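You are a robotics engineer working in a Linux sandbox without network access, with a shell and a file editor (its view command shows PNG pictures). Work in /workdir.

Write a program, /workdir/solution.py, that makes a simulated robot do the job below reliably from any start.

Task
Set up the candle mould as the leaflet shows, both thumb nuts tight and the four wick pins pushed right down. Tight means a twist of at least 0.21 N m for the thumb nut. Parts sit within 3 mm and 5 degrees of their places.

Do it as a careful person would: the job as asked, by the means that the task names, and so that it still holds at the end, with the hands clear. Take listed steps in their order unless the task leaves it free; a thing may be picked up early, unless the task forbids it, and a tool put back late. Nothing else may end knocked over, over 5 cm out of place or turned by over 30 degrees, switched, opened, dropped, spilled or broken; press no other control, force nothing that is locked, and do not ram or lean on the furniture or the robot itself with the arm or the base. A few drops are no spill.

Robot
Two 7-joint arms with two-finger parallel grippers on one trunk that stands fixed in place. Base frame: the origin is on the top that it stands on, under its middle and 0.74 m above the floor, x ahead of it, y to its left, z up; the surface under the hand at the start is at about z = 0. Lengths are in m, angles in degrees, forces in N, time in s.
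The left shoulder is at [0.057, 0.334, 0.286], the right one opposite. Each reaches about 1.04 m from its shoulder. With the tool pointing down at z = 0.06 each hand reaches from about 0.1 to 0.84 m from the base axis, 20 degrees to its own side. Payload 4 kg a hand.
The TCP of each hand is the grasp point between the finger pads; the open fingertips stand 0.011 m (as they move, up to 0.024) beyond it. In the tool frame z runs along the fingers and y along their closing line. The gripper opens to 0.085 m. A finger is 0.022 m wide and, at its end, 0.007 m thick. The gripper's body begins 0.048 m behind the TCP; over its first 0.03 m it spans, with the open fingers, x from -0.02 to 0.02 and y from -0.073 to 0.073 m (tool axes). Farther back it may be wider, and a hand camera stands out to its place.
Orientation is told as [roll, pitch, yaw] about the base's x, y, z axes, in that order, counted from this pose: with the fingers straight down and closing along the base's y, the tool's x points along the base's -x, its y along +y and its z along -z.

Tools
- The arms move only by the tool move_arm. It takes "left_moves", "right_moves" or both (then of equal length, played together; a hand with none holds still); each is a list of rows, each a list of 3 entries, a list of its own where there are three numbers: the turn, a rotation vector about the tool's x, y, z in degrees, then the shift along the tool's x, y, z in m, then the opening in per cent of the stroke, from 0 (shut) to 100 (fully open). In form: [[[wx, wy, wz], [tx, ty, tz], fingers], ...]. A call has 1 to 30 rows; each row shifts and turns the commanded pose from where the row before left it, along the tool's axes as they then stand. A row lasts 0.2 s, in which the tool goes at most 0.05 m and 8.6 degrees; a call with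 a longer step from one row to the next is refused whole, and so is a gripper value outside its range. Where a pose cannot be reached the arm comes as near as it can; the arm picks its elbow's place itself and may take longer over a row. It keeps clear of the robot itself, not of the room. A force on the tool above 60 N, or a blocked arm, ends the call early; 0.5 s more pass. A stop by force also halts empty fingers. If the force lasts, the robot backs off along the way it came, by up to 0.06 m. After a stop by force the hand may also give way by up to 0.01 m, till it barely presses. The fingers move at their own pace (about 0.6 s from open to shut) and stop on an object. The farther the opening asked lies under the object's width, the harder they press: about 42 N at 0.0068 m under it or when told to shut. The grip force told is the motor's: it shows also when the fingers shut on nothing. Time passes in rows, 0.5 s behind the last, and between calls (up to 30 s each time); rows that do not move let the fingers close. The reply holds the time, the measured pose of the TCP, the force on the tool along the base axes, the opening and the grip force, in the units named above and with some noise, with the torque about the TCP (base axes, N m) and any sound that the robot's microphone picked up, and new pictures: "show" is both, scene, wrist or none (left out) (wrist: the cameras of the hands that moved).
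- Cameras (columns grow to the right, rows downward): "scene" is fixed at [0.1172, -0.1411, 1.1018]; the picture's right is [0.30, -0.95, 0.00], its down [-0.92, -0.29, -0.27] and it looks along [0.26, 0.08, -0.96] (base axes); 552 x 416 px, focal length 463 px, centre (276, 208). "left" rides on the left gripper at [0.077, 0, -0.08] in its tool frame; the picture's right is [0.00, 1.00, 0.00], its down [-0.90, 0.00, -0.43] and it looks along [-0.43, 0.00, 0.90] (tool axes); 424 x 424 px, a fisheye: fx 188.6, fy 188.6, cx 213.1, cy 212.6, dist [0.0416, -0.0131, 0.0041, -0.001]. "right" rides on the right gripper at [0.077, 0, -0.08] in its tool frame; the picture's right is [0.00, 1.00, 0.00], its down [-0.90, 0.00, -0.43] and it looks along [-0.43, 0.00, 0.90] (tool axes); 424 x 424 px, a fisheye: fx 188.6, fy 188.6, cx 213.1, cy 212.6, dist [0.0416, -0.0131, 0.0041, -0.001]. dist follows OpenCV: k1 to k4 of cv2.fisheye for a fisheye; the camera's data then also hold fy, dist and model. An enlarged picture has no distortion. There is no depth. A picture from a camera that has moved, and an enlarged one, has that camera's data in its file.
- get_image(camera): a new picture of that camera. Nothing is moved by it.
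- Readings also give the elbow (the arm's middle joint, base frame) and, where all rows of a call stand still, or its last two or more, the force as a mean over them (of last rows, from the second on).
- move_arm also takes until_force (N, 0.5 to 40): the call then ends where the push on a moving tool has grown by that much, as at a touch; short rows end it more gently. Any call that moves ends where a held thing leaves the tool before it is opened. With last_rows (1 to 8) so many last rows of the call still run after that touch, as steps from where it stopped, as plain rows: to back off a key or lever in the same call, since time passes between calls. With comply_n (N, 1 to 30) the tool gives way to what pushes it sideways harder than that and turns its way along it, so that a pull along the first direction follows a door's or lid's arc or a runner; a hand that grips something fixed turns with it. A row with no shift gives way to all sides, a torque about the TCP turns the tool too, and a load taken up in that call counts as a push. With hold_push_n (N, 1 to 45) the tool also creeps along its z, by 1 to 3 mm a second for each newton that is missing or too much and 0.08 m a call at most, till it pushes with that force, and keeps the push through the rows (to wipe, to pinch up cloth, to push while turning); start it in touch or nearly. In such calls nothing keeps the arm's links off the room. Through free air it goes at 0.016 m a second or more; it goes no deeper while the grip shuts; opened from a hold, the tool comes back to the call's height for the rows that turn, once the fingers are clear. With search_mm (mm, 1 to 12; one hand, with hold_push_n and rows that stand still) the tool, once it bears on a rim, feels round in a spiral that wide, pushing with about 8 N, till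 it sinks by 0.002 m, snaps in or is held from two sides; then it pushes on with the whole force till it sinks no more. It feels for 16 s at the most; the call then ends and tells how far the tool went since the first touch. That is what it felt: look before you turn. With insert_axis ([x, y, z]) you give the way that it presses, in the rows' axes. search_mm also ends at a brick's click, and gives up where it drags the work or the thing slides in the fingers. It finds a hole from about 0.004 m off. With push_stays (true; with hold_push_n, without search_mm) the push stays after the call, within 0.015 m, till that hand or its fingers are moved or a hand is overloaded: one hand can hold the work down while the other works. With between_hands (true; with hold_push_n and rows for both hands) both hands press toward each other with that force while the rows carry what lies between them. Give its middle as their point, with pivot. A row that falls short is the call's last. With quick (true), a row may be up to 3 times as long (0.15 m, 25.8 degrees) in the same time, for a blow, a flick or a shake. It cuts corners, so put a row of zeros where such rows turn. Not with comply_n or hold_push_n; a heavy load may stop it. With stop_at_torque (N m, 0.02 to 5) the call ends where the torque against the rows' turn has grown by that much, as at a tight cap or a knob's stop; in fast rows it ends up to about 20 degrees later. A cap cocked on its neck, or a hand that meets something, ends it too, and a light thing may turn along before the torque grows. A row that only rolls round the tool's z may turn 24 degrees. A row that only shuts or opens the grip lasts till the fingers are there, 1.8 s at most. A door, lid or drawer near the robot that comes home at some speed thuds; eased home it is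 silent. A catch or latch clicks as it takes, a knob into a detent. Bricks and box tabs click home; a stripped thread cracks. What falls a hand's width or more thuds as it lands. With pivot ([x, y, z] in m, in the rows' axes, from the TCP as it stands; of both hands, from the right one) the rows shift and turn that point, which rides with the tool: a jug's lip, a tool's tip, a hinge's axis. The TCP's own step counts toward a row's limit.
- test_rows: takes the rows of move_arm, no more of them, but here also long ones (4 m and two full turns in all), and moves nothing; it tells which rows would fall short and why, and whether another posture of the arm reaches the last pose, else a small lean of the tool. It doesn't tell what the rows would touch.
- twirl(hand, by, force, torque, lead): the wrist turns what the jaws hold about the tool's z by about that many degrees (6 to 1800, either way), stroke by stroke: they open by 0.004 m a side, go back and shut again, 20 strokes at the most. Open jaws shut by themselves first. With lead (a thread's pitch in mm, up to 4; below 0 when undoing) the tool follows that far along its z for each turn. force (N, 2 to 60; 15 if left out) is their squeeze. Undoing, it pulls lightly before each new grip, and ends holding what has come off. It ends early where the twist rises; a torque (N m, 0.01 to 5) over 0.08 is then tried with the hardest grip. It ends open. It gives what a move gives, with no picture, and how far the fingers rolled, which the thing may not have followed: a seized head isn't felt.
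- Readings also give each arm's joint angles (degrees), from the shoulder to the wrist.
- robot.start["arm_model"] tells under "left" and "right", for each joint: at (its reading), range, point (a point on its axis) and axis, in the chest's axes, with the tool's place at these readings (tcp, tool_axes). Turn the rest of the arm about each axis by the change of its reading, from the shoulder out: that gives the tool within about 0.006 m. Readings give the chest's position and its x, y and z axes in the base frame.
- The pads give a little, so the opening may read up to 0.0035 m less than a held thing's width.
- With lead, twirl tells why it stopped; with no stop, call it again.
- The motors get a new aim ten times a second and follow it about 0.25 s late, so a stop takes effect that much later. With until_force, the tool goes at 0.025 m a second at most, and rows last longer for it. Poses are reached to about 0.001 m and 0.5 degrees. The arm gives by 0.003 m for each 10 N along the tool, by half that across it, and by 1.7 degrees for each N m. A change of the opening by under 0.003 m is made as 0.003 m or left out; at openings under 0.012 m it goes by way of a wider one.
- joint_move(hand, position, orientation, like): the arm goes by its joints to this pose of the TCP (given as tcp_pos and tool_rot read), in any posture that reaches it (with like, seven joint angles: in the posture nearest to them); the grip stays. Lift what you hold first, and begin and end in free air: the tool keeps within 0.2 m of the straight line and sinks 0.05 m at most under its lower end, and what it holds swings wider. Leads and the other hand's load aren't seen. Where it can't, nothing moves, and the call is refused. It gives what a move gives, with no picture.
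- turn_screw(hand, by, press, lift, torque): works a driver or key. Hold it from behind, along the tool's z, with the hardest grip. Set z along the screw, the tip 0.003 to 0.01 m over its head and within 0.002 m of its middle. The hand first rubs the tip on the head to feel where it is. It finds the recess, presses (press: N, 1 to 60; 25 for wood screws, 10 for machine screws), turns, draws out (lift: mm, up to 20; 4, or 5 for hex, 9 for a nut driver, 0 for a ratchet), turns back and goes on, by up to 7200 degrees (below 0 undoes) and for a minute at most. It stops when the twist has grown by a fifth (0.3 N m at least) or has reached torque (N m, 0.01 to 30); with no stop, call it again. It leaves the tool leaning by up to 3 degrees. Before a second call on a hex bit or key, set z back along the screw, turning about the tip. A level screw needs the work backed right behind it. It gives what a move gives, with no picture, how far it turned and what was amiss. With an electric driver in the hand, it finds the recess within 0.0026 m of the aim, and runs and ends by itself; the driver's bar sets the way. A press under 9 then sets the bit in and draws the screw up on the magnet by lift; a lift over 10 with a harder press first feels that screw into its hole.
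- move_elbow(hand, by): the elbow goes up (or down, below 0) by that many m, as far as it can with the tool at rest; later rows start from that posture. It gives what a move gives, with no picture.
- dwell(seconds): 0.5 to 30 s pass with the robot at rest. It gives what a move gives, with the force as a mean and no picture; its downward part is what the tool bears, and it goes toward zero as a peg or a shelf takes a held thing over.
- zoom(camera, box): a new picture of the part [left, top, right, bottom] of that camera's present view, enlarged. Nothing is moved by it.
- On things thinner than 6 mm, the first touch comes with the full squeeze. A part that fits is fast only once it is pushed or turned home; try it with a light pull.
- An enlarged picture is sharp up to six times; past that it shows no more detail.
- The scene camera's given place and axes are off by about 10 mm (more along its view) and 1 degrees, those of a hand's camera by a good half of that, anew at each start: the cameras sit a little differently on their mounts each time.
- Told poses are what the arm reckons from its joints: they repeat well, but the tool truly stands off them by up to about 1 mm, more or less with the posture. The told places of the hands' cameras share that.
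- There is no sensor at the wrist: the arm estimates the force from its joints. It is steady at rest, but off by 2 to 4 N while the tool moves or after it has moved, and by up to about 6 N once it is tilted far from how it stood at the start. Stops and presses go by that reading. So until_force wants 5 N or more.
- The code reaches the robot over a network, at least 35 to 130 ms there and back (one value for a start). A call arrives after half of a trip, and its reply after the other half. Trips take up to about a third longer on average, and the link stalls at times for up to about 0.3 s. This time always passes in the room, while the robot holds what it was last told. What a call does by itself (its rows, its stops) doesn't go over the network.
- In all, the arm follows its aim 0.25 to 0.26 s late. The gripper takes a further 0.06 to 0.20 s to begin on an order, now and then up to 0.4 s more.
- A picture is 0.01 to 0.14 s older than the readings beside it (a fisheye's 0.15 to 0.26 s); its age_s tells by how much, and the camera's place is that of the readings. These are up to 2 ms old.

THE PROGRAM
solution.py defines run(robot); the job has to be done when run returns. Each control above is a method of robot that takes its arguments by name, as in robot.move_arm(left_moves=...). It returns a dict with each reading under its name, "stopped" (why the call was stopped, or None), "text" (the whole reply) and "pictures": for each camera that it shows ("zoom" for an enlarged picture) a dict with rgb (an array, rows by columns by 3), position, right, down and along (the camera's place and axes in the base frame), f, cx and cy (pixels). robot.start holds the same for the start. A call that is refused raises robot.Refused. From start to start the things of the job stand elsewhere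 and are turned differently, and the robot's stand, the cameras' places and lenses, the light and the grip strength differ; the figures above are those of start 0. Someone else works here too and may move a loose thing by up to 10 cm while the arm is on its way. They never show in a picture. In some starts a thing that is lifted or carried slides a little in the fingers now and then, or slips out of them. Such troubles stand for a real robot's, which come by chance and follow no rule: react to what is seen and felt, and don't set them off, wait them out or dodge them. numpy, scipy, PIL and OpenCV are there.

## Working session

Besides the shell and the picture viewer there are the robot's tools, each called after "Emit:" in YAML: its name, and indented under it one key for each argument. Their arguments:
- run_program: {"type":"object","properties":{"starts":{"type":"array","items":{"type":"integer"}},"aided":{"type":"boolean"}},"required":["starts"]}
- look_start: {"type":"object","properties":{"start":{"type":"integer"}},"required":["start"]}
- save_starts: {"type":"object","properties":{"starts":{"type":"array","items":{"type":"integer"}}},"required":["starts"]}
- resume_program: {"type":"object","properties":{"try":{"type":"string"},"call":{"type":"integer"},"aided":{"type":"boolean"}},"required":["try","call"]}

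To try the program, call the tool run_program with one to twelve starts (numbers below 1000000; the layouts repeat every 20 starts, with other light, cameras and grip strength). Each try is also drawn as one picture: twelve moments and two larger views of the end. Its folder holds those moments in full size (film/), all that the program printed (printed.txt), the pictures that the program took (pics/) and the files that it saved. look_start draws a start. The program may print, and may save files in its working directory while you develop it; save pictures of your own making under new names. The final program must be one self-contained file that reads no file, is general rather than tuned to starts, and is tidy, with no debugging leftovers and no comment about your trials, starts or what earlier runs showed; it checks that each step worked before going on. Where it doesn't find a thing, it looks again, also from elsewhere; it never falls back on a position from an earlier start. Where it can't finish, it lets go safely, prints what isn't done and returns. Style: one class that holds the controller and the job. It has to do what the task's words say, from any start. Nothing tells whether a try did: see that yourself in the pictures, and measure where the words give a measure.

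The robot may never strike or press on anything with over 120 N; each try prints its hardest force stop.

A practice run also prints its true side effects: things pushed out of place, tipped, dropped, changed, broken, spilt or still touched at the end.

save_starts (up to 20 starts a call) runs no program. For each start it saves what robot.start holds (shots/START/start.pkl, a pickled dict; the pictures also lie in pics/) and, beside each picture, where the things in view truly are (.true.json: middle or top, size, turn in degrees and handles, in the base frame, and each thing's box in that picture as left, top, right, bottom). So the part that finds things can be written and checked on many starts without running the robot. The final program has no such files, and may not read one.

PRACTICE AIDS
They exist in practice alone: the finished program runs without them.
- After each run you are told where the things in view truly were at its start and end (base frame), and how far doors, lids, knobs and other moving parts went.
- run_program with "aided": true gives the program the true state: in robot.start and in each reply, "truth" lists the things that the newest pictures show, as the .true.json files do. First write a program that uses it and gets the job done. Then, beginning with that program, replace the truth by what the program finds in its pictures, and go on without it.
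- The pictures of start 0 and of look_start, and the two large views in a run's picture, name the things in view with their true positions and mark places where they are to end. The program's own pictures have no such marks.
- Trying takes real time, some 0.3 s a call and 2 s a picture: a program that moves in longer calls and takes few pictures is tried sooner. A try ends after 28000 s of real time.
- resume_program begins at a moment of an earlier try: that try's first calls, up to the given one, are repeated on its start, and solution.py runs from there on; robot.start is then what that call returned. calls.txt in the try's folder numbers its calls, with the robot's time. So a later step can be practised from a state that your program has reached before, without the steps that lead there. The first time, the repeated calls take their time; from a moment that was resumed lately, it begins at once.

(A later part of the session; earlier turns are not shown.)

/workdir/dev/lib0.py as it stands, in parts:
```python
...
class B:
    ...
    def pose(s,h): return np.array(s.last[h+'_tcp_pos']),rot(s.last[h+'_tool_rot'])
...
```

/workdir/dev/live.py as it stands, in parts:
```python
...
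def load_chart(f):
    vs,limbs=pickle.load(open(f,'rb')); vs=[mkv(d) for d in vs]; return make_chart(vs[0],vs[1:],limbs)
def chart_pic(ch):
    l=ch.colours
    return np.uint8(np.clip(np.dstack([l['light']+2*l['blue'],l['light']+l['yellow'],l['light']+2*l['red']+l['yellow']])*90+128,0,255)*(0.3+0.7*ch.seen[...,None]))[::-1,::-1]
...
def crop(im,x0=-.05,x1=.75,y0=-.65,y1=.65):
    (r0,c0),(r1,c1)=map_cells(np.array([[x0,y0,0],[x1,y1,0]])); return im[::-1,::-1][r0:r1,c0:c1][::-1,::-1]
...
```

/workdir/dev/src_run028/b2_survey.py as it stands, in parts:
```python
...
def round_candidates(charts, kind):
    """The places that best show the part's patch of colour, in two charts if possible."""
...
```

```bash
cd /workdir && cat src/b2_survey.py src/b1_map.py
```

```text
# -------------------------------------------------------------- the survey

# What marks a part from above: a colour, the height at which it shows, the size of the patch that
# has it (length and width, or inner and outer radius) and the height of its foot, all in mm; then
# the patch's full contrast with its border.
LOOKS = {
    'base': Bag(colour='dark', height=20, face=(320, 85), foot=0, full=0.3),
    'plate': Bag(colour='blue', height=20, face=(305, 54), foot=7, full=0.14),
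    'bar': Bag(colour='yellow', height=20, face=(305, 20), foot=9, full=0.14),
    'pin': Bag(colour='dark', height=154, face=(0, 6), foot=6, full=0.45),
    'tube': Bag(colour='dark', height=90, face=(0, 15), foot=0, full=0.9),
    'plug': Bag(colour='red', height=18, face=(0, 19), foot=0, full=0.18),
    'nut': Bag(colour='yellow', height=15, face=(0, 14), foot=0, full=0.14),
    'spacer': Bag(colour='light', height=20, face=(5, 10), foot=0, full=0.4),
}
LEAST_TINTS = {'plug': 0.12, 'spacer': 0.13, 'nut': 0.1, 'pin': 0.56}
MAP_POINTS = np.dstack([*(np.indices(MAP_SIZE) * MAP_STEP + MAP_CORNER[:, None, None]), np.zeros(MAP_SIZE)])
BALL = unit(np.delete(np.indices((3, 3, 3)).reshape(3, -1).T - 1.0, 13, axis=0))


def fill_outline(mask, pixels):
    cv2.fillConvexPoly(mask, cv2.convexHull(np.rint(pixels).astype(np.int32)), 1)


def map_pixels(view):
    """Where each cell of the map lies in the picture."""
    return cv2.resize(np.float32(project(view, MAP_POINTS[2::5, 2::5])), MAP_SIZE[::-1])


def around(pose, radius):
    """The cells of the map within radius (m) of the pose."""
    return np.hypot(MAP_POINTS[..., 0] - pose[0, 3], MAP_POINTS[..., 1] - pose[1, 3]) < radius


def tints(rgb):
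    """How much of each colour the pixels have; they are given as shares of the table's colour."""
    red, green, blue = np.moveaxis(rgb, -1, 0)
    total = red + green + blue + 0.1
    light = np.log(total / 3)
    return dict(red=(red - 2 * green + blue) / total, yellow=(green - blue) / total,
                blue=(blue - red) / total, light=light, dark=-light)


def make_chart(whole, tiles, limbs):
    """All that the camera sees from one place past its hand and the limbs, laid out on the map."""
    hidden = np.zeros(whole.rgb.shape[:2], np.uint8)
    for box in whole.boxes:
        fill_outline(hidden, project(whole, corners(Bag(bounds=box), whole.tool)))
    for centre in limbs:
        if apply(inv(whole.pose), centre)[2] > 0.06:
            fill_outline(hidden, project(whole, centre + BALL * 0.05))
    pixels = map_pixels(whole)
    seen = (sample(cv2.dilate(hidden, np.ones((7, 7))), pixels) == 0) \
        & (norm(pixels - whole.centre, axis=2) < 0.98 * whole.centre.min())
    rgb = sample(np.float32(whole.rgb), pixels)
    rgb /= np.median(rgb[seen & around(whole.pose, 0.4)], axis=0)
    for tile in sorted(tiles, key=lambda tile: tile.f):
        pixels = map_pixels(tile)
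        inside = seen & ((pixels > 1) & (pixels < len(tile.rgb) - 2)).all(2)
        if inside.any():
            patch = sample(np.float32(tile.rgb), pixels[inside])
            rgb[inside] = patch * np.median(rgb[inside] / (patch + 1), axis=0)
    return Bag(eye=whole.pose[:3, 3], whole=whole, tiles=tiles, seen=seen.astype(np.uint8), colours=tints(rgb))


def raised(chart, image, height):
    """A chart's image as it falls on the level plane at this height (m)."""
    scale = 1 - height / chart.eye[2]
    row, column = (chart.eye[:2] - MAP_CORNER) / MAP_STEP * (1 - scale)
    return cv2.warpAffine(image, np.array([[scale, 0, column], [0, scale, row]]), MAP_SIZE[::-1])


def on_chart(chart, points):
    """Column and row at which the chart shows each point."""
    drop = chart.eye[2] / np.maximum(chart.eye[2] - points[..., 2:], 0.05)
    return ((chart.eye + (points - chart.eye) * drop)[..., 1::-1] - MAP_CORNER[::-1]) / MAP_STEP


def past_outlines(chart, outlines):
    """Where the chart shows something other than the outlined bodies."""
    known = np.zeros(MAP_SIZE, np.uint8)
    for points in outlines:
        fill_outline(known, on_chart(chart, points))
    return (cv2.dilate(known, np.ones((7, 7))) == 0) & (cv2.erode(chart.seen, np.ones((7, 7))) > 0)


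def coloured(chart):
    return np.max([cv2.blur(chart.colours[colour], (3, 3)) for colour in ('red', 'yellow', 'blue')], axis=0) > 0.07


def round_candidates(charts, kind):
    """The places that best show the part's patch of colour, in two charts if possible."""
    look = LOOKS[kind]
    (inner, outer), height = look.face, look.height * MM
    x, y = (np.indices((23, 23)) - 11) * MAP_STEP / MM
    radius, sector = np.hypot(x, y), np.arctan2(y, x) // (np.pi / 2) % 4
    masks = [(radius >= inner) & (radius <= outer)] + [radius < inner - 1] * (inner > 0)
    masks += [(radius >= outer + 2) & (radius <= outer + 6) & (sector == k) for k in range(4)]
    scores = []
    for chart in charts:
        image = raised(chart, chart.colours[look.colour].clip(-1, 1), height)
        face, *rest = (cv2.filter2D(image, -1, np.float32(mask / mask.sum())) for mask in masks)
        contrast = face - (np.max(rest, axis=0) + np.mean(rest, axis=0)) / 2
        seen = cv2.erode(raised(chart, chart.seen, height), np.ones((outer + 7,) * 2))
        scores.append(cv2.dilate(contrast.clip(0) * seen, np.ones((3, 3))))
    second, best = np.sort(scores, axis=0)[-2:]
    score, found = cv2.blur(0.3 * best + 0.7 * second, (3, 3)), []
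    while len(found) < 12 and score.max() > look.full / 3:
        cell = np.unravel_index(score.argmax(), MAP_SIZE)
        found.append(Bag(kind=kind, pose=shift(*MAP_POINTS[cell][:2], height), contrast=score[cell]))
        cv2.circle(score, (int(cell[1]), int(cell[0])), outer + 3, 0, -1)
    return found


def long_candidates(charts, kind):
    """The places and turns that best show the part's strip of colour."""
    look, height, step, side = LOOKS[kind], LOOKS[kind].height * MM, 4 * MM, 480
    seen = [raised(chart, chart.seen, height) for chart in charts]
    images = [raised(chart, chart.colours[look.colour], height) for chart in charts]
    count = np.sum(seen, axis=0)
    image = (np.multiply(images, seen).sum(0) / np.maximum(count, 1)).clip(0, 3 * look.full) * (count > 1)
    image = cv2.blur(np.float32(np.dstack([image, count < 2])), (3, 3))
    length, width = (int(size * MM / step) // 2 for size in look.face)
    found = []
    for yaw in range(0, 180, 2):
        grid = shift(x=0.3) @ spin(yaw) @ shift(-side * step / 2, -side * step / 2)
        to_map = np.column_stack([grid[:2, :2] * step, grid[:2, 3] - MAP_CORNER]) / MAP_STEP
        turned, unseen = cv2.split(cv2.warpAffine(image, to_map[::-1], (side, side), borderValue=(0, 1),
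                                                  flags=cv2.INTER_LINEAR | cv2.WARP_INVERSE_MAP))
        doubtful = turned + unseen * (1 if kind == 'base' else look.full)
        flank, end = cv2.blur(doubtful, (2 * length + 1, 3)), cv2.blur(doubtful, (7, 2 * width + 1))
        border = [np.roll(flank, way * (width + 2), 0) for way in (-1, 1)]
        border += [np.roll(end, way * (length + 4), 1) for way in (-1, 1)]
        score = (cv2.blur(turned, (2 * length + 1, 2 * width + 1))
                 - (np.max(border, axis=0) + np.mean(border, axis=0)) / 2)
        score[cv2.blur(unseen, (2 * length + 1, 2 * width + 1), borderType=cv2.BORDER_REPLICATE) > 0.1] = 0
        y, x = np.unravel_index(score.argmax(), score.shape)
        found.append(Bag(kind=kind, pose=grid @ shift(x * step, y * step), contrast=score[y, x]))
    found.sort(key=lambda thing: -thing.contrast)
    return [thing for k, thing in enumerate(found) if thing.contrast > look.full / 3
            and all(apart(thing.pose, other.pose) > 0.08 for other in found[:k])][:3]


def group(kind):
    """The shapes that make up a thing, in its own frame."""
    rods = [(SHAPES['rod'], shift(x * MM, 0, 0.02)) for x in RODS] * (kind == 'base')
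    return [(SHAPES[kind], np.eye(4))] + rods


def hub(thing):
    """A level frame at the middle of where the thing is gripped."""
    middle = PIN_HEAD if thing.kind == 'pin' else SHAPES[thing.kind].size[2] / 2 * MM
    return shift(*apply(thing.pose, (0, 0, middle)))


def bodies(things):
    return [(form, thing.pose @ place) for thing in things for form, place in group(thing.kind)]


def underside(kind, pose):
    """Height of the part's lowest point."""
    form = SHAPES[kind]
    if form.lathe is None:
        return corners(form, pose)[:, 2].min()
    return pose[2, 3] + (form.lathe @ (pose[2, 2], -np.sin(lean(pose) * DEG))).min() * MM


def above_table(kind, pose):
    """The part's pose, lifted if it reaches into the table."""
    return shift(z=max(0, -underside(kind, pose))) @ pose


def confirm(charts, thing, parts, screens):
    """Fits a candidate's edges in the nearest charts; sets its pose and the evidence for it."""
    look, long = LOOKS[thing.kind], SHAPES[thing.kind].lathe is None
    thing.pose = at_height(thing.pose, look.foot * MM)
    spots = apply(at_height(thing.pose, look.height * MM), np.outer((0, -0.1, 0.1) if long else (0,), (1, 0, 0)))
    sigmas = {'plate': (8, 8, 6, 8, 2, 5), 'bar': (8, 8, 6, 0.3, 1, 5),
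              'base': (8, 8, 0.3, 0.002, 0.002, 5)}.get(thing.kind, (5, 5, 0.3, 0.1, 0.1, 0.01))
    fits = []
    for chart in sorted(charts, key=lambda chart: norm(chart.eye - spots[0])):
        tiles = [tile for tile in chart.tiles if in_sight(tile, spots).any()]
        shown = raised(chart, chart.seen, look.height * MM)[tuple(map_cells(spots).T)].any()
        if tiles and shown and len(fits) < 3:
            tiles.sort(key=lambda tile: abs(project(tile, spots) - len(tile.rgb) / 2).max())
            found = thing
            for spans in ((28, 14, 0, 0, 0, 10), (5, 4, 0, 0, 0, 1.5)) if long else ((6, 6, 0, 0, 0, 0),):
                found = measure(tiles[:3 if long else 1], parts, found.pose, sigmas, spans, screens)
            fits.append(found)
    fits = sorted([found for found in fits if found.count >= 8], key=lambda found: -found.match)[:2]
    fits = [found for found in fits if apart(found.pose, fits[0].pose) < 0.007]
    if fits:
        pose = frame(fits[0].pose[:3, :3], np.mean([found.pose[:3, 3] for found in fits], axis=0))
        thing.pose = above_table(thing.kind, pose)
    thing.match = np.mean([found.match for found in fits]) if fits else 0.0 if long or thing.kind == 'pin' else 0.5
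    thing.evidence = min(1, thing.contrast / look.full) + thing.match
    return thing


def overlaps(thing, other):
    """Tells whether the thing's middle lies within the other one's outline."""
    place = apply(inv(other.pose), thing.pose[:3, 3])[:2] / MM
    return bool((abs(place) < SHAPES[other.kind].size[:2] / 2 + (16 if thing.kind == other.kind == 'pin' else 4)).all())


def in_rack(pin, pins):
    """Tells whether another pin stands beside this one at the rack's pitch."""
    return any(abs(apart(pin.pose, other.pose) - 0.039) < 0.006 for other in pins)


def find_things(charts, kind, count, known=()):
    """Up to count things of this kind that stand or lie as they are laid out, apart from the known ones."""
    finder = long_candidates if SHAPES[kind].lathe is None else round_candidates
    candidates = [confirm(charts, thing, group(kind), bodies(known)) for thing in finder(charts, kind)
                  if not any(overlaps(thing, other) for other in known)]
    found = []
    for thing in candidates:
        thing.askew = False
        if kind == 'pin' and not in_rack(thing, [other for other in [*candidates, *known] if other.kind == kind]):
            thing.evidence -= 0.5
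    for thing in sorted(candidates, key=lambda thing: -thing.evidence):
        if thing.evidence > (1.7 if kind == 'nut' else 1.2) and not any(overlaps(thing, other) for other in found):
            found.append(thing)
    return found[:count]


def tipped(kind, slopes, step):
    """Poses of a turned part that touches the table, tipped by the slopes, at turns of step degrees."""
    poses = [spin(yaw, slope) for slope in slopes
             for yaw in range(0, 180 if kind in REVERSIBLE and slope == 90 else 360, step)]
    return [shift(z=-underside(kind, pose)) @ pose for pose in poses]


def lying_poses(kind, step):
    return tipped(kind, {'plug': (90, 112), 'pin': (87.8,)}.get(kind, (90,)), step)


def is_racked(thing):
    return thing.kind == 'pin' and not thing.askew and lean(thing.pose) < 20


def leeway(thing):
    """By how much a turned part's height (mm), its two tilts and its turn may differ from what is known."""
    tilt = 8 if thing.askew else 2 if is_racked(thing) else 0.1
    return 5 if thing.askew else 0.3, tilt, tilt, 0.01 + 8 * np.sin(lean(thing.pose) * DEG)


def has_colour(view, thing):
    """Tells whether the view shows the part's colour where the part should be."""
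    look, centre = LOOKS[thing.kind], hub(thing)[:3, 3]
    rgb = sample(view.rgb, project(view, centre + BALL * 0.6 * look.face[1] * MM)) / (np.median(view.rgb, (0, 1)) + 1)
    return np.median(tints(rgb)[look.colour]) > LEAST_TINTS.get(thing.kind, -np.inf)


def identify(view, kind, place, floor, screens):
    """The part that the view shows near this place, or None; something may bear it up to the floor's height."""
    def refine(pose, askew, *searches):
        thing = Bag(kind=kind, pose=pose, askew=askew)
        found, sigmas = Bag(pose=hub(thing)), (9, 9, *leeway(thing))
        part = inv(found.pose) @ pose
        for spans in searches:
            found = measure([view], [(SHAPES[kind], part)], found.pose, sigmas, spans and (*spans, sigmas[5]), screens)
        thing.pose, thing.count = found.pose @ part, found.count
        # A rack hides a pin's foot.
        thing.match = (found.match + 0.15 * is_racked(thing)) * has_colour(view, thing)
        return thing

    def start(rest, height):
        return shift(*(place[:2] - hub(Bag(kind=kind, pose=rest))[:2, 3]), height) @ rest

    rests = [shift(z=LOOKS[kind].foot * MM)] + [upside_down(kind)] * (kind in ('plug', 'nut'))
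    rests += lying_poses(kind, 15) * (kind != 'pin')
    fits = [refine(start(rest, 0), False, (28, 28, 0, 0, 0), None) for rest in rests if floor < 0.01]
    if kind != 'pin' and not any(found.match > 0.75 and found.count > 40 for found in fits):
        rests += tipped(kind, (25, 55, 150), 45) * (kind in ('plug', 'nut'))
        rough = [refine(start(rest, floor), True, (28, 28, 0, 0, 0)) for rest in rests]
        rough.sort(key=lambda found: -found.count * found.match)
        fits += [refine(found.pose, True, (3, 3, 10, 12, 12), None, None) for found in rough[:6]]
    fits = [found for found in fits if found.match > 0.6 and found.count > 25 and underside(kind, found.pose) > -0.004]
    return max(fits, key=lambda found: found.count * (1.6 - 0.6 / found.match) * (1 - 0.15 * found.askew), default=None)


def triangulate(views, thing, screens):
    """Refits a roughly known part in the first view, then in all; tells whether they bear it out."""
    form, centre = SHAPES[thing.kind], hub(thing)[:3, 3]
    for count, spans in ((1, (24, 24, 0, 0, 0, 8)), (3, (2, 2, 36, 0, 24, 0)), (3, (3, 3, 8, 0, 8, 2)), (3, None)):
        ray = unit(centre - views[0].pose[:3, 3])
        side = unit(np.cross(ray, thing.pose[:3, 2]))
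        pivot = frame(np.column_stack([np.cross(side, ray), side, ray]), centre)
        part = inv(pivot) @ thing.pose
        sigmas = (9, 9, 9, 8, 8, 8) if count > 1 else (9, 9, 0.3, 0.1, 0.1, 8)
        pivot = measure(views[:count], [(form, part)], pivot, sigmas, spans, screens).pose
        thing.pose, centre = pivot @ part, pivot[:3, 3]
    fits = [measure([view], [(form, part)], pivot, (2, 2, 2, 1, 1, 1), (2, 2, 0, 0, 0, 0), screens) for view in views]
    agree = sum(found.match > 0.45 and found.count > 25 and has_colour(view, thing) for view, found in zip(views, fits))
    if thing.kind == 'pin' and -0.02 < thing.pose[2, 3] < 0.002 and 0 < centre[2] < 0.016:
        # The height of its thin tip is hard to see, but it can only lie on the table.
        rest = max(lying_poses('pin', 2), key=lambda pose: pose[:3, 2] @ thing.pose[:3, 2])
        part = shift(*-apply(rest, (0, 0, PIN_HEAD)) * (1, 1, 0)) @ rest
        pivot = measure(views, [(form, part)], shift(*centre[:2]), (9, 9, 0.3, 0.1, 0.1, 8), (8, 8, 0, 0, 0, 4), screens).pose
        thing.pose, thing.askew = pivot @ part, False
    return agree > 1 and underside(thing.kind, thing.pose) > -0.006


def blob_places(charts, kind, blobs):
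    """For each blob of a part's size, the place in it that most looks like a fallen part of this kind."""
    seen = np.array([raised(chart, chart.seen, 0.012) for chart in charts])
    colour = sum(raised(chart, chart.colours[LOOKS[kind].colour], 0.012) * mask for chart, mask in zip(charts, seen))
    colour = cv2.blur(np.float32(colour / np.maximum(seen.sum(0), 1)), (7, 7))
    count, labels, sizes, _ = cv2.connectedComponentsWithStats(np.uint8(blobs))
    masks = (labels == k for k in range(1, count) if 40 < sizes[k, cv2.CC_STAT_AREA] < 3000)
    return [shift(*(MAP_POINTS[mask].mean(0) if kind == 'tube' else MAP_POINTS[mask][colour[mask].argmax()]))
            for mask in masks]


def thin_lines(charts, outlines):
    """The ends of thin grey lines that the charts agree on, and how well they do."""
    masks = []
    for chart in charts:
        grey = past_outlines(chart, outlines) & (cv2.dilate(np.uint8(coloured(chart)), np.ones((5, 5))) == 0)
        light = np.float32(chart.colours['light'])
        masks.append(np.uint8(grey & (abs(light - cv2.medianBlur(light, 5)) > 0.035)))
    fields = [cv2.GaussianBlur(np.float32(mask), (0, 0), 1) for mask in masks]
    heights = np.array(list(product(np.arange(0.002, 0.18, 0.005), repeat=2)))[..., None]
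    for chart, mask in zip(charts, masks):
        strokes = cv2.HoughLinesP(mask, 1, DEG, 20, None, 24, 3)
        for stroke in () if strokes is None else strokes.reshape(-1, 2, 2):
            ends = MAP_POINTS[stroke[:, 1], stroke[:, 0]]
            ends = ends + (chart.eye - ends) * heights / chart.eye[2]
            points = np.linspace(ends[:, 0], ends[:, 1], 24)
            shown = [sample(field, on_chart(other, points)).mean(0) for other, field in zip(charts, fields)]
            support = (np.sum(shown, axis=0) - np.max(shown, axis=0)) * (norm(ends[:, 0] - ends[:, 1], axis=1) < 0.15)
            if support.max() > 0.15:
                yield *ends[support.argmax()], support.max()


def fallen_pins(charts, outlines):
    """Poses of the heads of what may be pins: thin lines with a dark end, the likeliest first."""
    darks, found = [np.float32(chart.colours['dark'].clip(0, 1)) for chart in charts], []
    for one, other, support in thin_lines(charts, outlines):
        for foot, way in ((one, unit(other - one)), (other, unit(one - other))):
            path = foot + np.outer(np.arange(norm(other - one) - 0.015, 0.165, 0.002), way)
            shown = [sample(dark, on_chart(chart, path)) for chart, dark in zip(charts, darks)]
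            darkness = np.mean(np.minimum(np.array(shown)[:, :-5], np.array(shown)[:, 5:]), axis=0)
            pose = shift(*path[darkness.argmax() + 2]) @ spin(np.arctan2(way[1], way[0]) / DEG, np.arccos(way[2]) / DEG)
            if darkness.max() > 0.25 and pose[2, 3] > -0.01:
                found.append((support * darkness.max(), pose))
    poses = [pose for _, pose in sorted(found, key=lambda pair: -pair[0])]
    return [pose for k, pose in enumerate(poses) if all(apart(pose, other) > 0.012 for other in poses[:k])]


LEAFLET = shape(lines=[((0, -211, 0), (0, 211, 0)), ((145, -211, 268), (145, 211, 268))]
                + [((0, y, 0), (145, y, 268)) for y in (-211, 211)])
WALL = shape(lines=[((0, -900, 0), (0, 700, 0))])


def find_furniture(charts, pins):
    """The lower edges of the leaflet, which stands beside the pin rack, and of the wall behind it."""
    places = np.array([pin.pose[:2, 3] for pin in pins])
    across = np.linalg.svd(places - places.mean(0))[2][1]
    across *= np.sign(across[0])
    leaflet = shift(*places.mean(0)) @ spin(np.arctan2(across[1], across[0]) / DEG) @ shift(0.09, 0.3)
    views = [chart.whole for chart in charts]
    fits = [Bag(pose=leaflet @ shift(y=side)) for side in (-0.1, 0, 0.1)]
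    for spans in ((70, 70, 0, 0, 0, 10), (20, 20, 0, 0, 0, 2)):
        fits = [measure(views, [(LEAFLET, np.eye(4))], found.pose, (30, 30, 0.1, 0.01, 0.01, 3), spans) for found in fits]
    leaflet = max(fits, key=lambda found: found.match).pose
    wall = leaflet @ shift(x=0.21)
    for spans in ((60, 0, 0, 0, 0, 8), (14, 0, 0, 0, 0, 1)):
        wall = measure(views, [(WALL, np.eye(4))], wall, (30, 0.1, 0.1, 0.01, 0.01, 3), spans).pose
    return leaflet, wall


def clutter_heights(charts, outlines):
    """Heights of everything that all charts show as not being bare table, but for the outlined bodies;
    and where some chart does show bare table."""
    masks = []
    for chart in charts:
        open_view, light = past_outlines(chart, outlines), cv2.blur(chart.colours['light'], (3, 3))
        busy = coloured(chart) | (cv2.morphologyEx(light, cv2.MORPH_GRADIENT, np.ones((3, 3))) > 0.14)
        busy = cv2.morphologyEx(np.uint8(busy & open_view), cv2.MORPH_CLOSE, np.ones((13, 13)))
        busy = cv2.dilate(busy, np.ones((4, 4)))
        masks.append(np.uint8(busy + 64 * (open_view & (busy == 0))))
    heights, standing, bare = np.zeros(MAP_SIZE, np.float32), None, None
    for height in np.arange(0.004, 0.29, 0.008):
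        votes = np.array([raised(chart, mask, height) for chart, mask in zip(charts, masks)])
        if standing is None:
            ground = np.uint8((votes.max(0) == 1) & (votes.sum(0) > 1))
            standing, bare = cv2.morphologyEx(ground, cv2.MORPH_OPEN, np.ones((7, 7))) > 0, votes.max(0) > 1
        standing &= cv2.dilate(np.uint8(votes.max(0) == 1), np.ones((5, 5))) > 0
        heights[standing] = height + 0.004
    return heights, bare


# ------------------------------------------------------------- the workplace

MAP_CORNER, MAP_STEP, MAP_SIZE = np.array([-0.45, -1.0]), 0.002, (750, 1050)


def map_cells(points):
    """Row and column of the height map under each point."""
    cells = np.rint((points[..., :2] - MAP_CORNER) / MAP_STEP).astype(int)
    return np.clip(cells, 0, np.array(MAP_SIZE) - 1)


def raise_map(heights, points, top):
    """Raises the map to top within the points' outline."""
    cells = map_cells(points)
    low, high = cells.min(0), cells.max(0) + 1
    mask = np.zeros(high - low, np.uint8)
    cv2.fillConvexPoly(mask, cv2.convexHull((cells - low)[:, ::-1].astype(np.int32)), 1)
    patch = heights[low[0]:high[0], low[1]:high[1]]
    np.maximum(patch, mask * np.float32(top), out=patch)


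def body_points(form, pose):
    """Points along a shape's edges."""
    return apply(pose, np.vstack(form.edges)[::2, :3] * MM)


def widen(heights, margin):
    """The map with every obstacle grown by margin (mm), or shrunk if that is below 0."""
    size = 2 * round(abs(margin) * MM / MAP_STEP) + 1
    disc = np.uint8(np.hypot(*np.indices((size, size)) - size // 2) <= size // 2 + 0.3)
    return (cv2.dilate if margin > 0 else cv2.erode)(heights, disc)


def is_clear(heights, points):
    return bool((points[:, 2] > heights[tuple(map_cells(points).T)] - MM / 2).all())
```

```bash
cd /workdir && cat > /tmp/c276.py <<'E'
exec(open('/workdir/dev/live.py').read())
fs=sorted(glob.glob('/workdir/runs/028_start276/chart*.pkl'))
ims=[]
charts=[load_chart(f) for f in fs]
for ch in charts:
    im=np.ascontiguousarray(crop(chart_pic(ch),-.15,.45,-.1,.55))
    ims.append(im)
cv2.imwrite('/workdir/v/a.png',np.vstack([np.hstack(ims[:3]),np.hstack(ims[3:])]))
for n in (4,5,6):
    print(n,[(np.round(t.pose[:2,3]*1000),round(float(t.contrast),2)) for t in round_candidates(charts[:n],'tube')])
E
python /tmp/c276.py; cp runs/028_start276/i0106.jpg v/b.jpg
```

```text
4 [(array([368., 310.]), 1.01), (array([230., 270.]), 0.99), (array([490., 292.]), 0.96), (array([238.,  96.]), 0.5), (array([238.,  44.]), 0.49), (array([238.,  -8.]), 0.44)]
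5 [(array([366., 310.]), 1.13), (array([230., 270.]), 1.13), (array([490., 292.]), 1.05), (array([238.,  96.]), 0.5), (array([238.,  44.]), 0.49), (array([238.,  -8.]), 0.44), (array([ 490., -262.]), 0.32), (array([776., 278.]), 0.32)]
6 [(array([366., 310.]), 1.13), (array([230., 270.]), 1.13), (array([490., 292.]), 1.05), (array([238.,  96.]), 0.5), (array([238.,  44.]), 0.49), (array([238.,  -8.]), 0.44), (array([ 490., -262.]), 0.32), (array([776., 278.]), 0.32)]
```

View /workdir/v/a.png

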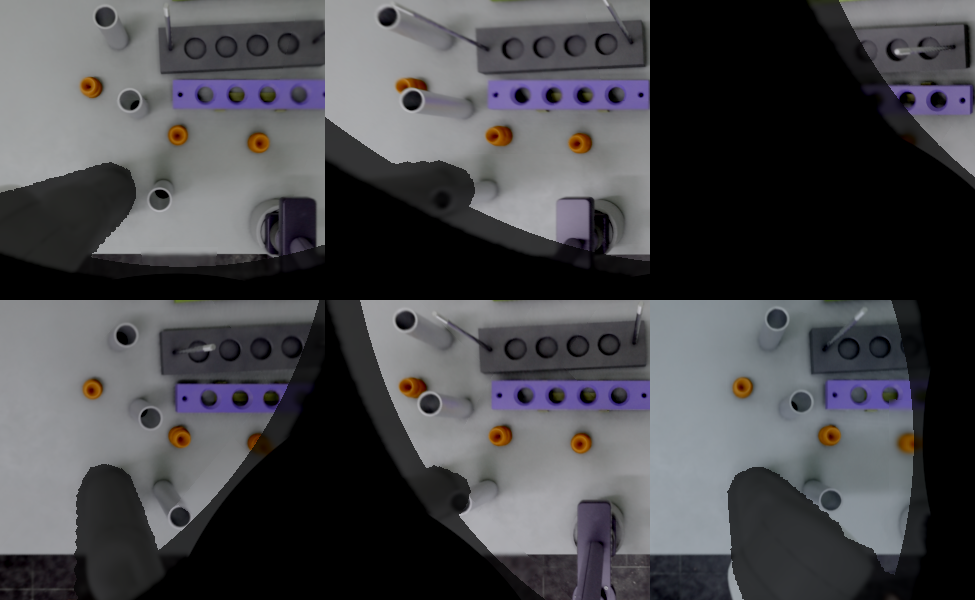

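View /workdir/v/b.jpg

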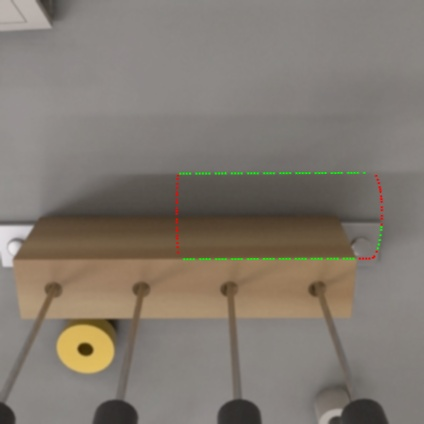

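```bash
cd /workdir && grep -nE "^!!|choose|SEEK|identify|find_missing|plan_" runs/028_start261/log.txt | cut -c1-200 | sed -n 12,40p; echo; grep -nE "^!!|choose|SEEK|identify|find_missing|plan_" runs/028_start263/log.txt | cut -c1-200 | sed -n 10,45p
```

```text
94:  SEEK plug [312. 312.  13.]
97:    identify plug #127 at [312. 312.  13.] floor 0 cpu 5 None
105:    identify plug #151 at [362. 282.  18.] floor 0 cpu 2 [365.5 279.9  12.6] lean 0 askew False m0.90 n295
107:  choose 1s left cost 0.3 pick 0.0 put 0.0 w33 tilt 0 plug at [365.5 279.9  -0.4] lean 0
144:  choose 0s left cost 0.7 pick 0.0 put 0.0 w33 tilt 0 plug at [381.6 378.    0. ] lean 0
178:  choose 0s right cost 7.0 pick 0.0 put 5.0 w33 tilt 0 plug at [ 55.9 116.8   0. ] lean 0
228:!! fetch: RuntimeError the bar has slipped out
229:!! look_ahead: RuntimeError the bar has slipped out
232:  SEEK bar [475.1 -50.7  12. ]
241:  choose 1s right cost 0.6 pick 0.0 put 0.0 w40 tilt 0 tube at [266.7 134.9   0. ] lean 0
276:  choose 1s right cost 0.6 pick 0.0 put 0.0 w40 tilt 0 tube at [273.5 216.7   0. ] lean 0
312:  choose 0s right cost 0.7 pick 0.0 put 0.0 w40 tilt 0 tube at [387.4 208.4   0. ] lean 0
348:  choose 0s left cost 1.4 pick 0.0 put 0.0 w40 tilt 0 tube at [484.3 235.1   0. ] lean 0
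386:  choose 0s left cost 3.0 pick 1.0 put 1.0 w54 tilt 0 plate at [207.2 -90.3   9.1] lean 16
413:!! lower: RuntimeError the plate has slipped out
414:!! install: RuntimeError the plate has slipped out
426:  choose 0s left cost 4.0 pick 0.0 put 0.0 w20 tilt -15 spacer at [ 249.  -379.2    0. ] lean 0
459:  choose 1s left cost 7.6 pick 0.0 put 0.0 w20 tilt -30 spacer at [ 386.  -347.4    0. ] lean 0
499:!! choose: RuntimeError no bar can be reached
500:!! take: RuntimeError no bar can be reached
501:!! install: RuntimeError no bar can be reached
502:!! choose: RuntimeError no bar can be reached
503:!! take: RuntimeError no bar can be reached
504:!! install: RuntimeError no bar can be reached
505:!! choose: RuntimeError no bar can be reached
506:!! take: RuntimeError no bar can be reached
507:!! install: RuntimeError no bar can be reached
508:!! choose: RuntimeError no bar can be reached
509:!! take: RuntimeError no bar can be reached

283:  choose 0s left cost 0.3 pick 0.0 put 0.0 w40 tilt 0 tube at [506.1 165.    0. ] lean 0
319:  choose 0s left cost 0.5 pick 0.0 put 0.0 w40 tilt 0 tube at [504.6 314.3   0. ] lean 0
353:  choose 0s left cost 9.2 pick 4.0 put 1.0 w54 tilt 20 plate at [273.9 -98.4   9.4] lean 1
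430:  choose 0s left cost 0.6 pick 0.0 put 0.0 w20 tilt 0 spacer at [146.2 -40.1   0. ] lean 0
461:  choose 0s right cost 4.5 pick 0.0 put 0.0 w20 tilt -15 spacer at [ 258.3 -476.1    0. ] lean 0
494:  choose 0s right cost 0.7 pick 0.0 put 0.0 w20 tilt 0 bar at [322.9 214.8   0. ] lean 0
529:  choose 0s left cost 1.7 pick 0.0 put 0.0 w30 tilt 0 nut at [ 229.9 -284.3    0. ] lean 0
626:  choose 3s left cost 9.5 pick 0.0 put 0.0 w30 tilt 15 nut at [ 290.2 -369.3    0. ] lean 0 SPOT [ 266.8 -264.3] lean 0
640:!! set_down: RuntimeError the nut has slipped out
641:!! take: RuntimeError the nut has slipped out
642:!! install: RuntimeError the nut has slipped out
645:  SEEK nut [ 267.2 -263.2   12. ]
648:    identify nut #637 at [ 267.2 -263.2   12. ] floor 0 cpu 3 [ 258.2 -237.1    5.6] lean 179 askew True m0.72 n95
664:!! choose: RuntimeError no nut can be reached
665:!! take: RuntimeError no nut can be reached
666:!! install: RuntimeError no nut can be reached
667:!! choose: RuntimeError no nut can be reached
668:!! take: RuntimeError no nut can be reached
669:!! install: RuntimeError no nut can be reached
670:!! choose: RuntimeError no nut can be reached
671:!! take: RuntimeError no nut can be reached
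672:!! install: RuntimeError no nut can be reached
673:!! choose: RuntimeError no nut can be reached
674:!! take: RuntimeError no nut can be reached
675:!! install: RuntimeError no nut can be reached
676:!! choose: RuntimeError no nut can be reached
677:!! take: RuntimeError no nut can be reached
678:!! install: RuntimeError no nut can be reached
679:!! choose: RuntimeError no nut can be reached
680:!! take: RuntimeError no nut can be reached
681:!! install: RuntimeError no nut can be reached
682:!! choose: RuntimeError no nut can be reached
683:!! take: RuntimeError no nut can be reached
684:!! install: RuntimeError no nut can be reached
685:!! choose: RuntimeError no nut can be reached
686:!! take: RuntimeError no nut can be reached
```

```bash
cd /workdir && grep -nE "^!!|choose|SEEK|identify|find_missing|plan_" runs/028_start272/log.txt | cut -c1-200 | sed -n 8,30p
```

```text
276:  choose 0s left cost 1.5 pick 0.0 put 0.0 w40 tilt 0 tube at [410.3 343.3   0. ] lean 0
313:  choose 0s left cost 8.1 pick 2.5 put 1.0 w54 tilt -20 plate at [151.7 -34.6   6.3] lean 13
367:!! lower: RuntimeError the plate sticks above its seat
368:!! install: RuntimeError the plate sticks above its seat
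378:!! aim: RuntimeError the plate has slipped out
379:!! install: RuntimeError the plate has slipped out
388:!! install: RuntimeError the plate is not on its seat
389:  SEEK plate [365.2 -69.8 110.6]
425:!! take: RuntimeError no plate is to be seen
426:!! install: RuntimeError no plate is to be seen
427:  SEEK plate [365.2 -69.8  -0.4]
463:!! take: RuntimeError no plate is to be seen
464:!! install: RuntimeError no plate is to be seen
465:  SEEK plate [365.2 -69.8  -0.4]
501:!! take: RuntimeError no plate is to be seen
502:!! install: RuntimeError no plate is to be seen
503:  SEEK plate [365.2 -69.8  -0.4]
539:!! take: RuntimeError no plate is to be seen
540:!! install: RuntimeError no plate is to be seen
541:  SEEK plate [365.2 -69.8  -0.4]
577:!! take: RuntimeError no plate is to be seen
578:!! install: RuntimeError no plate is to be seen
579:  SEEK plate [365.2 -69.8  -0.4]
```

```bash
cd /workdir && sed -n 313,390p runs/028_start272/log.txt | cut -c1-230
```

```text
  choose 0s left cost 8.1 pick 2.5 put 1.0 w54 tilt -20 plate at [151.7 -34.6   6.3] lean 13
      #328 t446 move_ l  [357.   20.6 225.2] [-0.4 -0.3 64.7] F[-0.1  1.9  0.5] T[-25 -10  -1] w66.1 g0 
      #329 t450 joint l  [148.6 -41.7 224.7] [ -6.9 -19.7  94.4] F[2.2 2.3 3. ] T[-32  23   5] w66.1 g0 
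    fit locate plate #331 [-6.2  8.6 -5.3][11.  -0.3 -0.2] m0.88 n1104
      #334 t453 move_ l  [145.4 -48.4 225.4] [  4.2 -20.2  90.4] F[ 0.1  2.  -0.3] T[ -1 -32 -17] w66.1 g0 
      #335 t460 move_ l until=9 [145.9 -47.8  61.1] [  4.9 -19.8  90.3] F[0.9 1.3 2.6] T[-24  -1  -8] w66.1 g0 
    fit locate plate #336 [-5.7 -3.6 -2. ][-0.   0.1 -0.5] m0.36 n395
    fit locate plate #339 [-15.4  -3.3  -1.9][ 1.6  0.  -0.6] m0.75 n838
      #342 t463 move_ l until=9 [150.6 -63.4  60.3] [  6.1 -20.2  89.5] F[1.3 2.8 2.7] T[-54  -4  -4] w66.1 g0 
    fit locate plate #343 [ 0.1 -0.2 -0.8][-0.   0.  -0.1] m0.75 n862
      #346 t466 move_ l until=9 [150.8 -64.   25.7] [  6.1 -20.   89.1] F[0.8 0.6 3.5] T[-5  7  0] w66.1 g0 
      #347 t468 move_ l  [150.7 -64.1  25.8] [  6.1 -20.   89.2] F[0.7 1.5 4.3] T[-12  13   8] w54.8 g34 
      #348 t469 move_ l  [150.6 -63.3  46.2] [  6.1 -20.   89.2] F[ 1.3  0.6 -2.5] T[11 11  0] w54.5 g33 
      #349 t471 move_ l  [151.2 -63.9 228.5] [  6.1 -20.2  89.2] F[ 2.3  0.5 -3. ] T[ 14  20 -21] w53.9 g33 
      #350 t473 joint l  [266.1 -83.9 245.1] [  0.3 -20.   94.7] F[-0.9 -0.4 -0.7] T[ 12 -20 -12] w53.9 g32 
    fit look_in_hand plate #352 [ 1.2  0.1 -0.1][0.1 0.5 0.2] m0.13 n44
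    fit look_in_hand plate #352 [-0.   0.  -3.6][ 0.  -2.9  0. ] m0.18 n62
    fit look_in_hand plate #352 [-1.3 -0.   0.9][-0.  -4.9 -0.1] m0.09 n34
    fit locate_base base #353 [-0.9  0.3 -0.1][-0. -0.  0.] m0.84 n470
    fit locate_base base #353 [-0.9  0.3 -0.1][-0. -0.  0.] m0.84 n465
      #356 t476 move_ l  [362.6 -78.1 223.4] [  1.  -19.7  93.2] F[-5.5 -0.1 -0.1] T[-26  56 -87] w54.5 g33 
      #357 t478 move_ l until=9 [365.2 -77.7 199.9] [ -0.3 -19.9  95.1] F[-3.7  2.1  1.9] T[-67  21 -63] w54.8 g34 
    fit look_in_hand plate #358 [-0.1 -0.  -1.8][-0.  -0.9 -0. ] m0.19 n65
    fit look_in_hand plate #358 [ 3.1 -0.1  3.4][-0.   1.2 -0.1] m0.19 n63
    fit look_in_hand plate #358 [-5.   0.   4.9][ 0.1 -9.6  0.1] m0.18 n66
      #359 t480 move_ l until=9 [365.3 -76.9 196.2] [  0.  -20.2  95. ] F[-5.4  2.6  2.9] T[-53   5 -81] w54.8 g34 
      #360 t481 move_ l until=9 [365.2 -76.9 194.3] [ -0.1 -20.   95.2] F[-4.8  1.8  2.7] T[-42  16 -74] w54.8 g33 
      #361 t482 move_ l until=9 [364.8 -77.5 194.2] [  0.3 -19.9  94.7] F[-3.2  2.5  1.8] T[-52  46 -65] w54.8 g34 
      #362 t483 move_ l until=9 [365.1 -78.3 195.3] [ -0.4 -20.1  95. ] F[-2.6  1.8 -1.5] T[-47  56 -61] w54.8 g34 
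  line_up 0s plate [ 0.1 -1.  58.6  0.4 -0.9 59. ]
      #363 t485 move_ l until=7 [365.6 -76.1 184.6] [ -0.1 -19.7  95.1] F[-4.2  1.5  0.7] T[-23  36 -57] w54.8 g34 
    fit look_in_hand plate #364 [-0.2  0.  -2. ][ 0.  -0.8  0.1] m0.14 n48
    fit look_in_hand plate #364 [-3.9  0.1  2.1][ 0.1 -2.   0.2] m0.16 n52
    fit look_in_hand plate #364 [-4.3  0.   0.3][-0.  -4.9 -0. ] m0.17 n59
  engage 0s plate nudge [0. 0. 0.][-0. -0. -0.] at [ 0.9  1.1 48.8  0.3  1.  47.3]
      #365 t488 move_ l until=7 [364.6 -77.8 150.6] [ -0.3 -20.   94.4] F[-4.3  0.9 -1.4] T[ -8  20 -71] w54.8 g34 stopped in row 11 (left hand): TOUCH
    fit look_in_hand plate #366 [ 0.3 -0.  -0.6][0.1 0.4 0.1] m0.20 n69
    fit look_in_hand plate #366 [ 2.6 -0.1  0.9][0.1 3.1 0.1] m0.33 n114
    fit look_in_hand plate #366 [ 2.  -0.1  1.3][0.1 3.2 0.1] m0.37 n119
      #367 t490 move_ l until=12 [362.6 -77.8 149.9] [ -0.1 -19.9  93.4] F[-3.6  2.3 -0.7] T[-14  38 -88] w54.8 g34 stopped in row 3 (left hand): TOUCH
    fit look_in_hand plate #368 [ 1.1 -0.  -0.2][0.1 1.  0.2] m0.22 n75
    fit look_in_hand plate #368 [ 1.4 -0.1  1.7][0.1 3.1 0. ] m0.30 n97
    fit look_in_hand plate #368 [ 1.1 -0.1  2.9][ 0.1  3.7 -0. ] m0.32 n105
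      #369 t492 move_ l  [362.6 -78.7 148.6] [ -0.2 -19.8  93.3] F[-6.1  1.8  2.6] T[-18  18 -92] w54.8 g34 
      #370 t494 move_ l until=12 [359.6 -79.4 148.6] [  0.2 -19.7  91.8] F[-4.1  1.9 -0.5] T[ -5  15 -84] w55.1 g34 stopped in row 4 (left hand): TOUCH
    fit look_in_hand plate #371 [0.9 0.  2.2][0.2 2.4 0.3] m0.32 n108
    fit look_in_hand plate #371 [ 0.8 -0.1  2.2][0.1 3.2 0.1] m0.33 n108
    fit look_in_hand plate #371 [ 0.9 -0.1  1.8][0.1 3.  0.1] m0.31 n103
      #372 t496 move_ l  [359.6 -79.9 146.2] [  0.2 -19.5  91.6] F[-4.3  1.9  1. ] T[-20  27 -74] w55.1 g33 
      #373 t497 move_ l until=12 [357.5 -80.3 145.7] [  0.8 -19.7  90.5] F[-4.7  3.2 -1. ] T[-22  31 -84] w55.7 g34 stopped in row 3 (left hand): TOUCH
    fit look_in_hand plate #374 [1.1 0.  1.4][0.1 2.  0.1] m0.20 n68
    fit look_in_hand plate #374 [2.7 0.1 0.3][0.2 3.3 0.5] m0.25 n87
    fit look_in_hand plate #374 [ 2.8 -0.1  0.1][0.1 4.3 0.1] m0.27 n90
      #375 t501 move_ l until=14 [364.5 -78.8 199.7] [  0.2 -19.5  94.6] F[-4.  -0.9 -3.3] T[ -5  32 -79] w54.8 g34 
!! lower: RuntimeError the plate sticks above its seat
!! install: RuntimeError the plate sticks above its seat
      #376 t502 move_ l  [364.4 -78.8 220.5] [  0.3 -19.6  94.8] F[-3.8 -0.1 -2.1] T[-19  55 -78] w54.8 g33 
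      #377 t503 move_ l  [364.2 -79.1 229.3] [  0.4 -19.7  94.7] F[-4.  -1.5 -2.7] T[  5  47 -76] w54.8 g34 
      #378 t504 joint l  [265.  -85.1 245.7] [  0.1 -20.   95.1] F[ 2.7  1.4 -2.3] T[-20  24   2] w53.9 g32 
    fit look_in_hand plate #380 [ 0.5 -0.1  0.1][0.1 0.3 0.1] m0.12 n41
    fit look_in_hand plate #380 [ 2.1 -0.   1.2][ 0.  -0.6  0. ] m0.12 n41
    fit look_in_hand plate #380 [-0.5 -0.  -0.8][-0.  -6.9 -0. ] m0.08 n29
    fit locate_base base #381 [-0.  -0.5  0.2][-0.  -0.   0.2] m0.83 n460
    fit locate_base base #381 [-0.  -0.5  0.2][-0.  -0.   0.2] m0.84 n463
      #384 t508 move_ l  [366.2 -76.8 223.1] [  0.2 -19.9  95.2] F[-0.8  3.1  2.1] T[-40 -27 -13] w0.0 g14 stopped in row 5 (left hand): the held thing left the tool
!! aim: RuntimeError the plate has slipped out
!! install: RuntimeError the plate has slipped out
      #385 t510 joint l  [364.9 -69.3 225.2] [  0.   -0.1 120. ] F[ 1.2 -1.2  1.2] T[  5  13 -21] w0.0 g28 
      #387 t513 move_ l  [364.7 -69.5 224.8] [  0.   -0.2 120. ] F[ 1.2 -1.2  1.1] T[  6  13 -20] w85.3 g0 
    fit locate_base base #388 [-0.3 -0.4 -0.4][-0.   0.   0.1] m0.39 n409
    fit locate_base base #388 [-0.3 -0.4 -0.4][-0.   0.   0.1] m0.38 n416
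    fit locate_base base #388 [ 1.1 -0.1 -0. ][-0.  0.  0.] m0.19 n172
    fit locate_base base #388 [ 0.6 -0.   0.2][-0.   0.   0.3] m0.19 n174
    fit inspect plate #390 [ 0.2 -0.4 -0.4][ 0. -0.  0.] m0.21 n50
  inspect 0s plate False
!! install: RuntimeError the plate is not on its seat
  SEEK plate [365.2 -69.8 110.6]
      #391 t519 joint l  [377.9  33.6 420.2] [-0.1 -0.1 43.7] F[ 0.2 -0.7  0.4] T[  8 -13 -18] w85.3 g0 
```

```bash
cd /workdir/runs/028_start272 && python ../../dev/mont.py 3 424 f0331.jpg f0343.jpg f0352.jpg f0358.jpg f0366.jpg f0380.jpg 2>&1 | tail -1; cat ../../dev/mont.py
```

```text
import sys,cv2,numpy as np
def mont(files,out,cols=3,size=600,label=True):
    ims=[]
    for f in files:
        im=cv2.imread(f) if isinstance(f,str) else f
        s=size/max(im.shape[:2]); im=cv2.resize(im,None,fx=s,fy=s,interpolation=cv2.INTER_CUBIC if s>1 else cv2.INTER_AREA)
        c=np.zeros((size,size,3),np.uint8); c[:min(size,im.shape[0]),:min(size,im.shape[1])]=im[:size,:size]
        if label and isinstance(f,str): cv2.putText(c,f.split('/')[-1][:-4],(4,16),0,0.5,(0,255,0),1)
        ims.append(c)
    while len(ims)%cols: ims.append(np.zeros_like(ims[0]))
    cv2.imwrite(out,np.vstack([np.hstack(ims[i:i+cols]) for i in range(0,len(ims),cols)]))
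if __name__=='__main__':
    mont(sys.argv[3:],'/workdir/v/a.png',int(sys.argv[1]),int(sys.argv[2]))
```

```bash
cd /workdir/runs/028_start272 && python ../../dev/mont.py 2 700 f0331.jpg f0343.jpg f0352.jpg f0358.jpg
```

```text
(no output)
```

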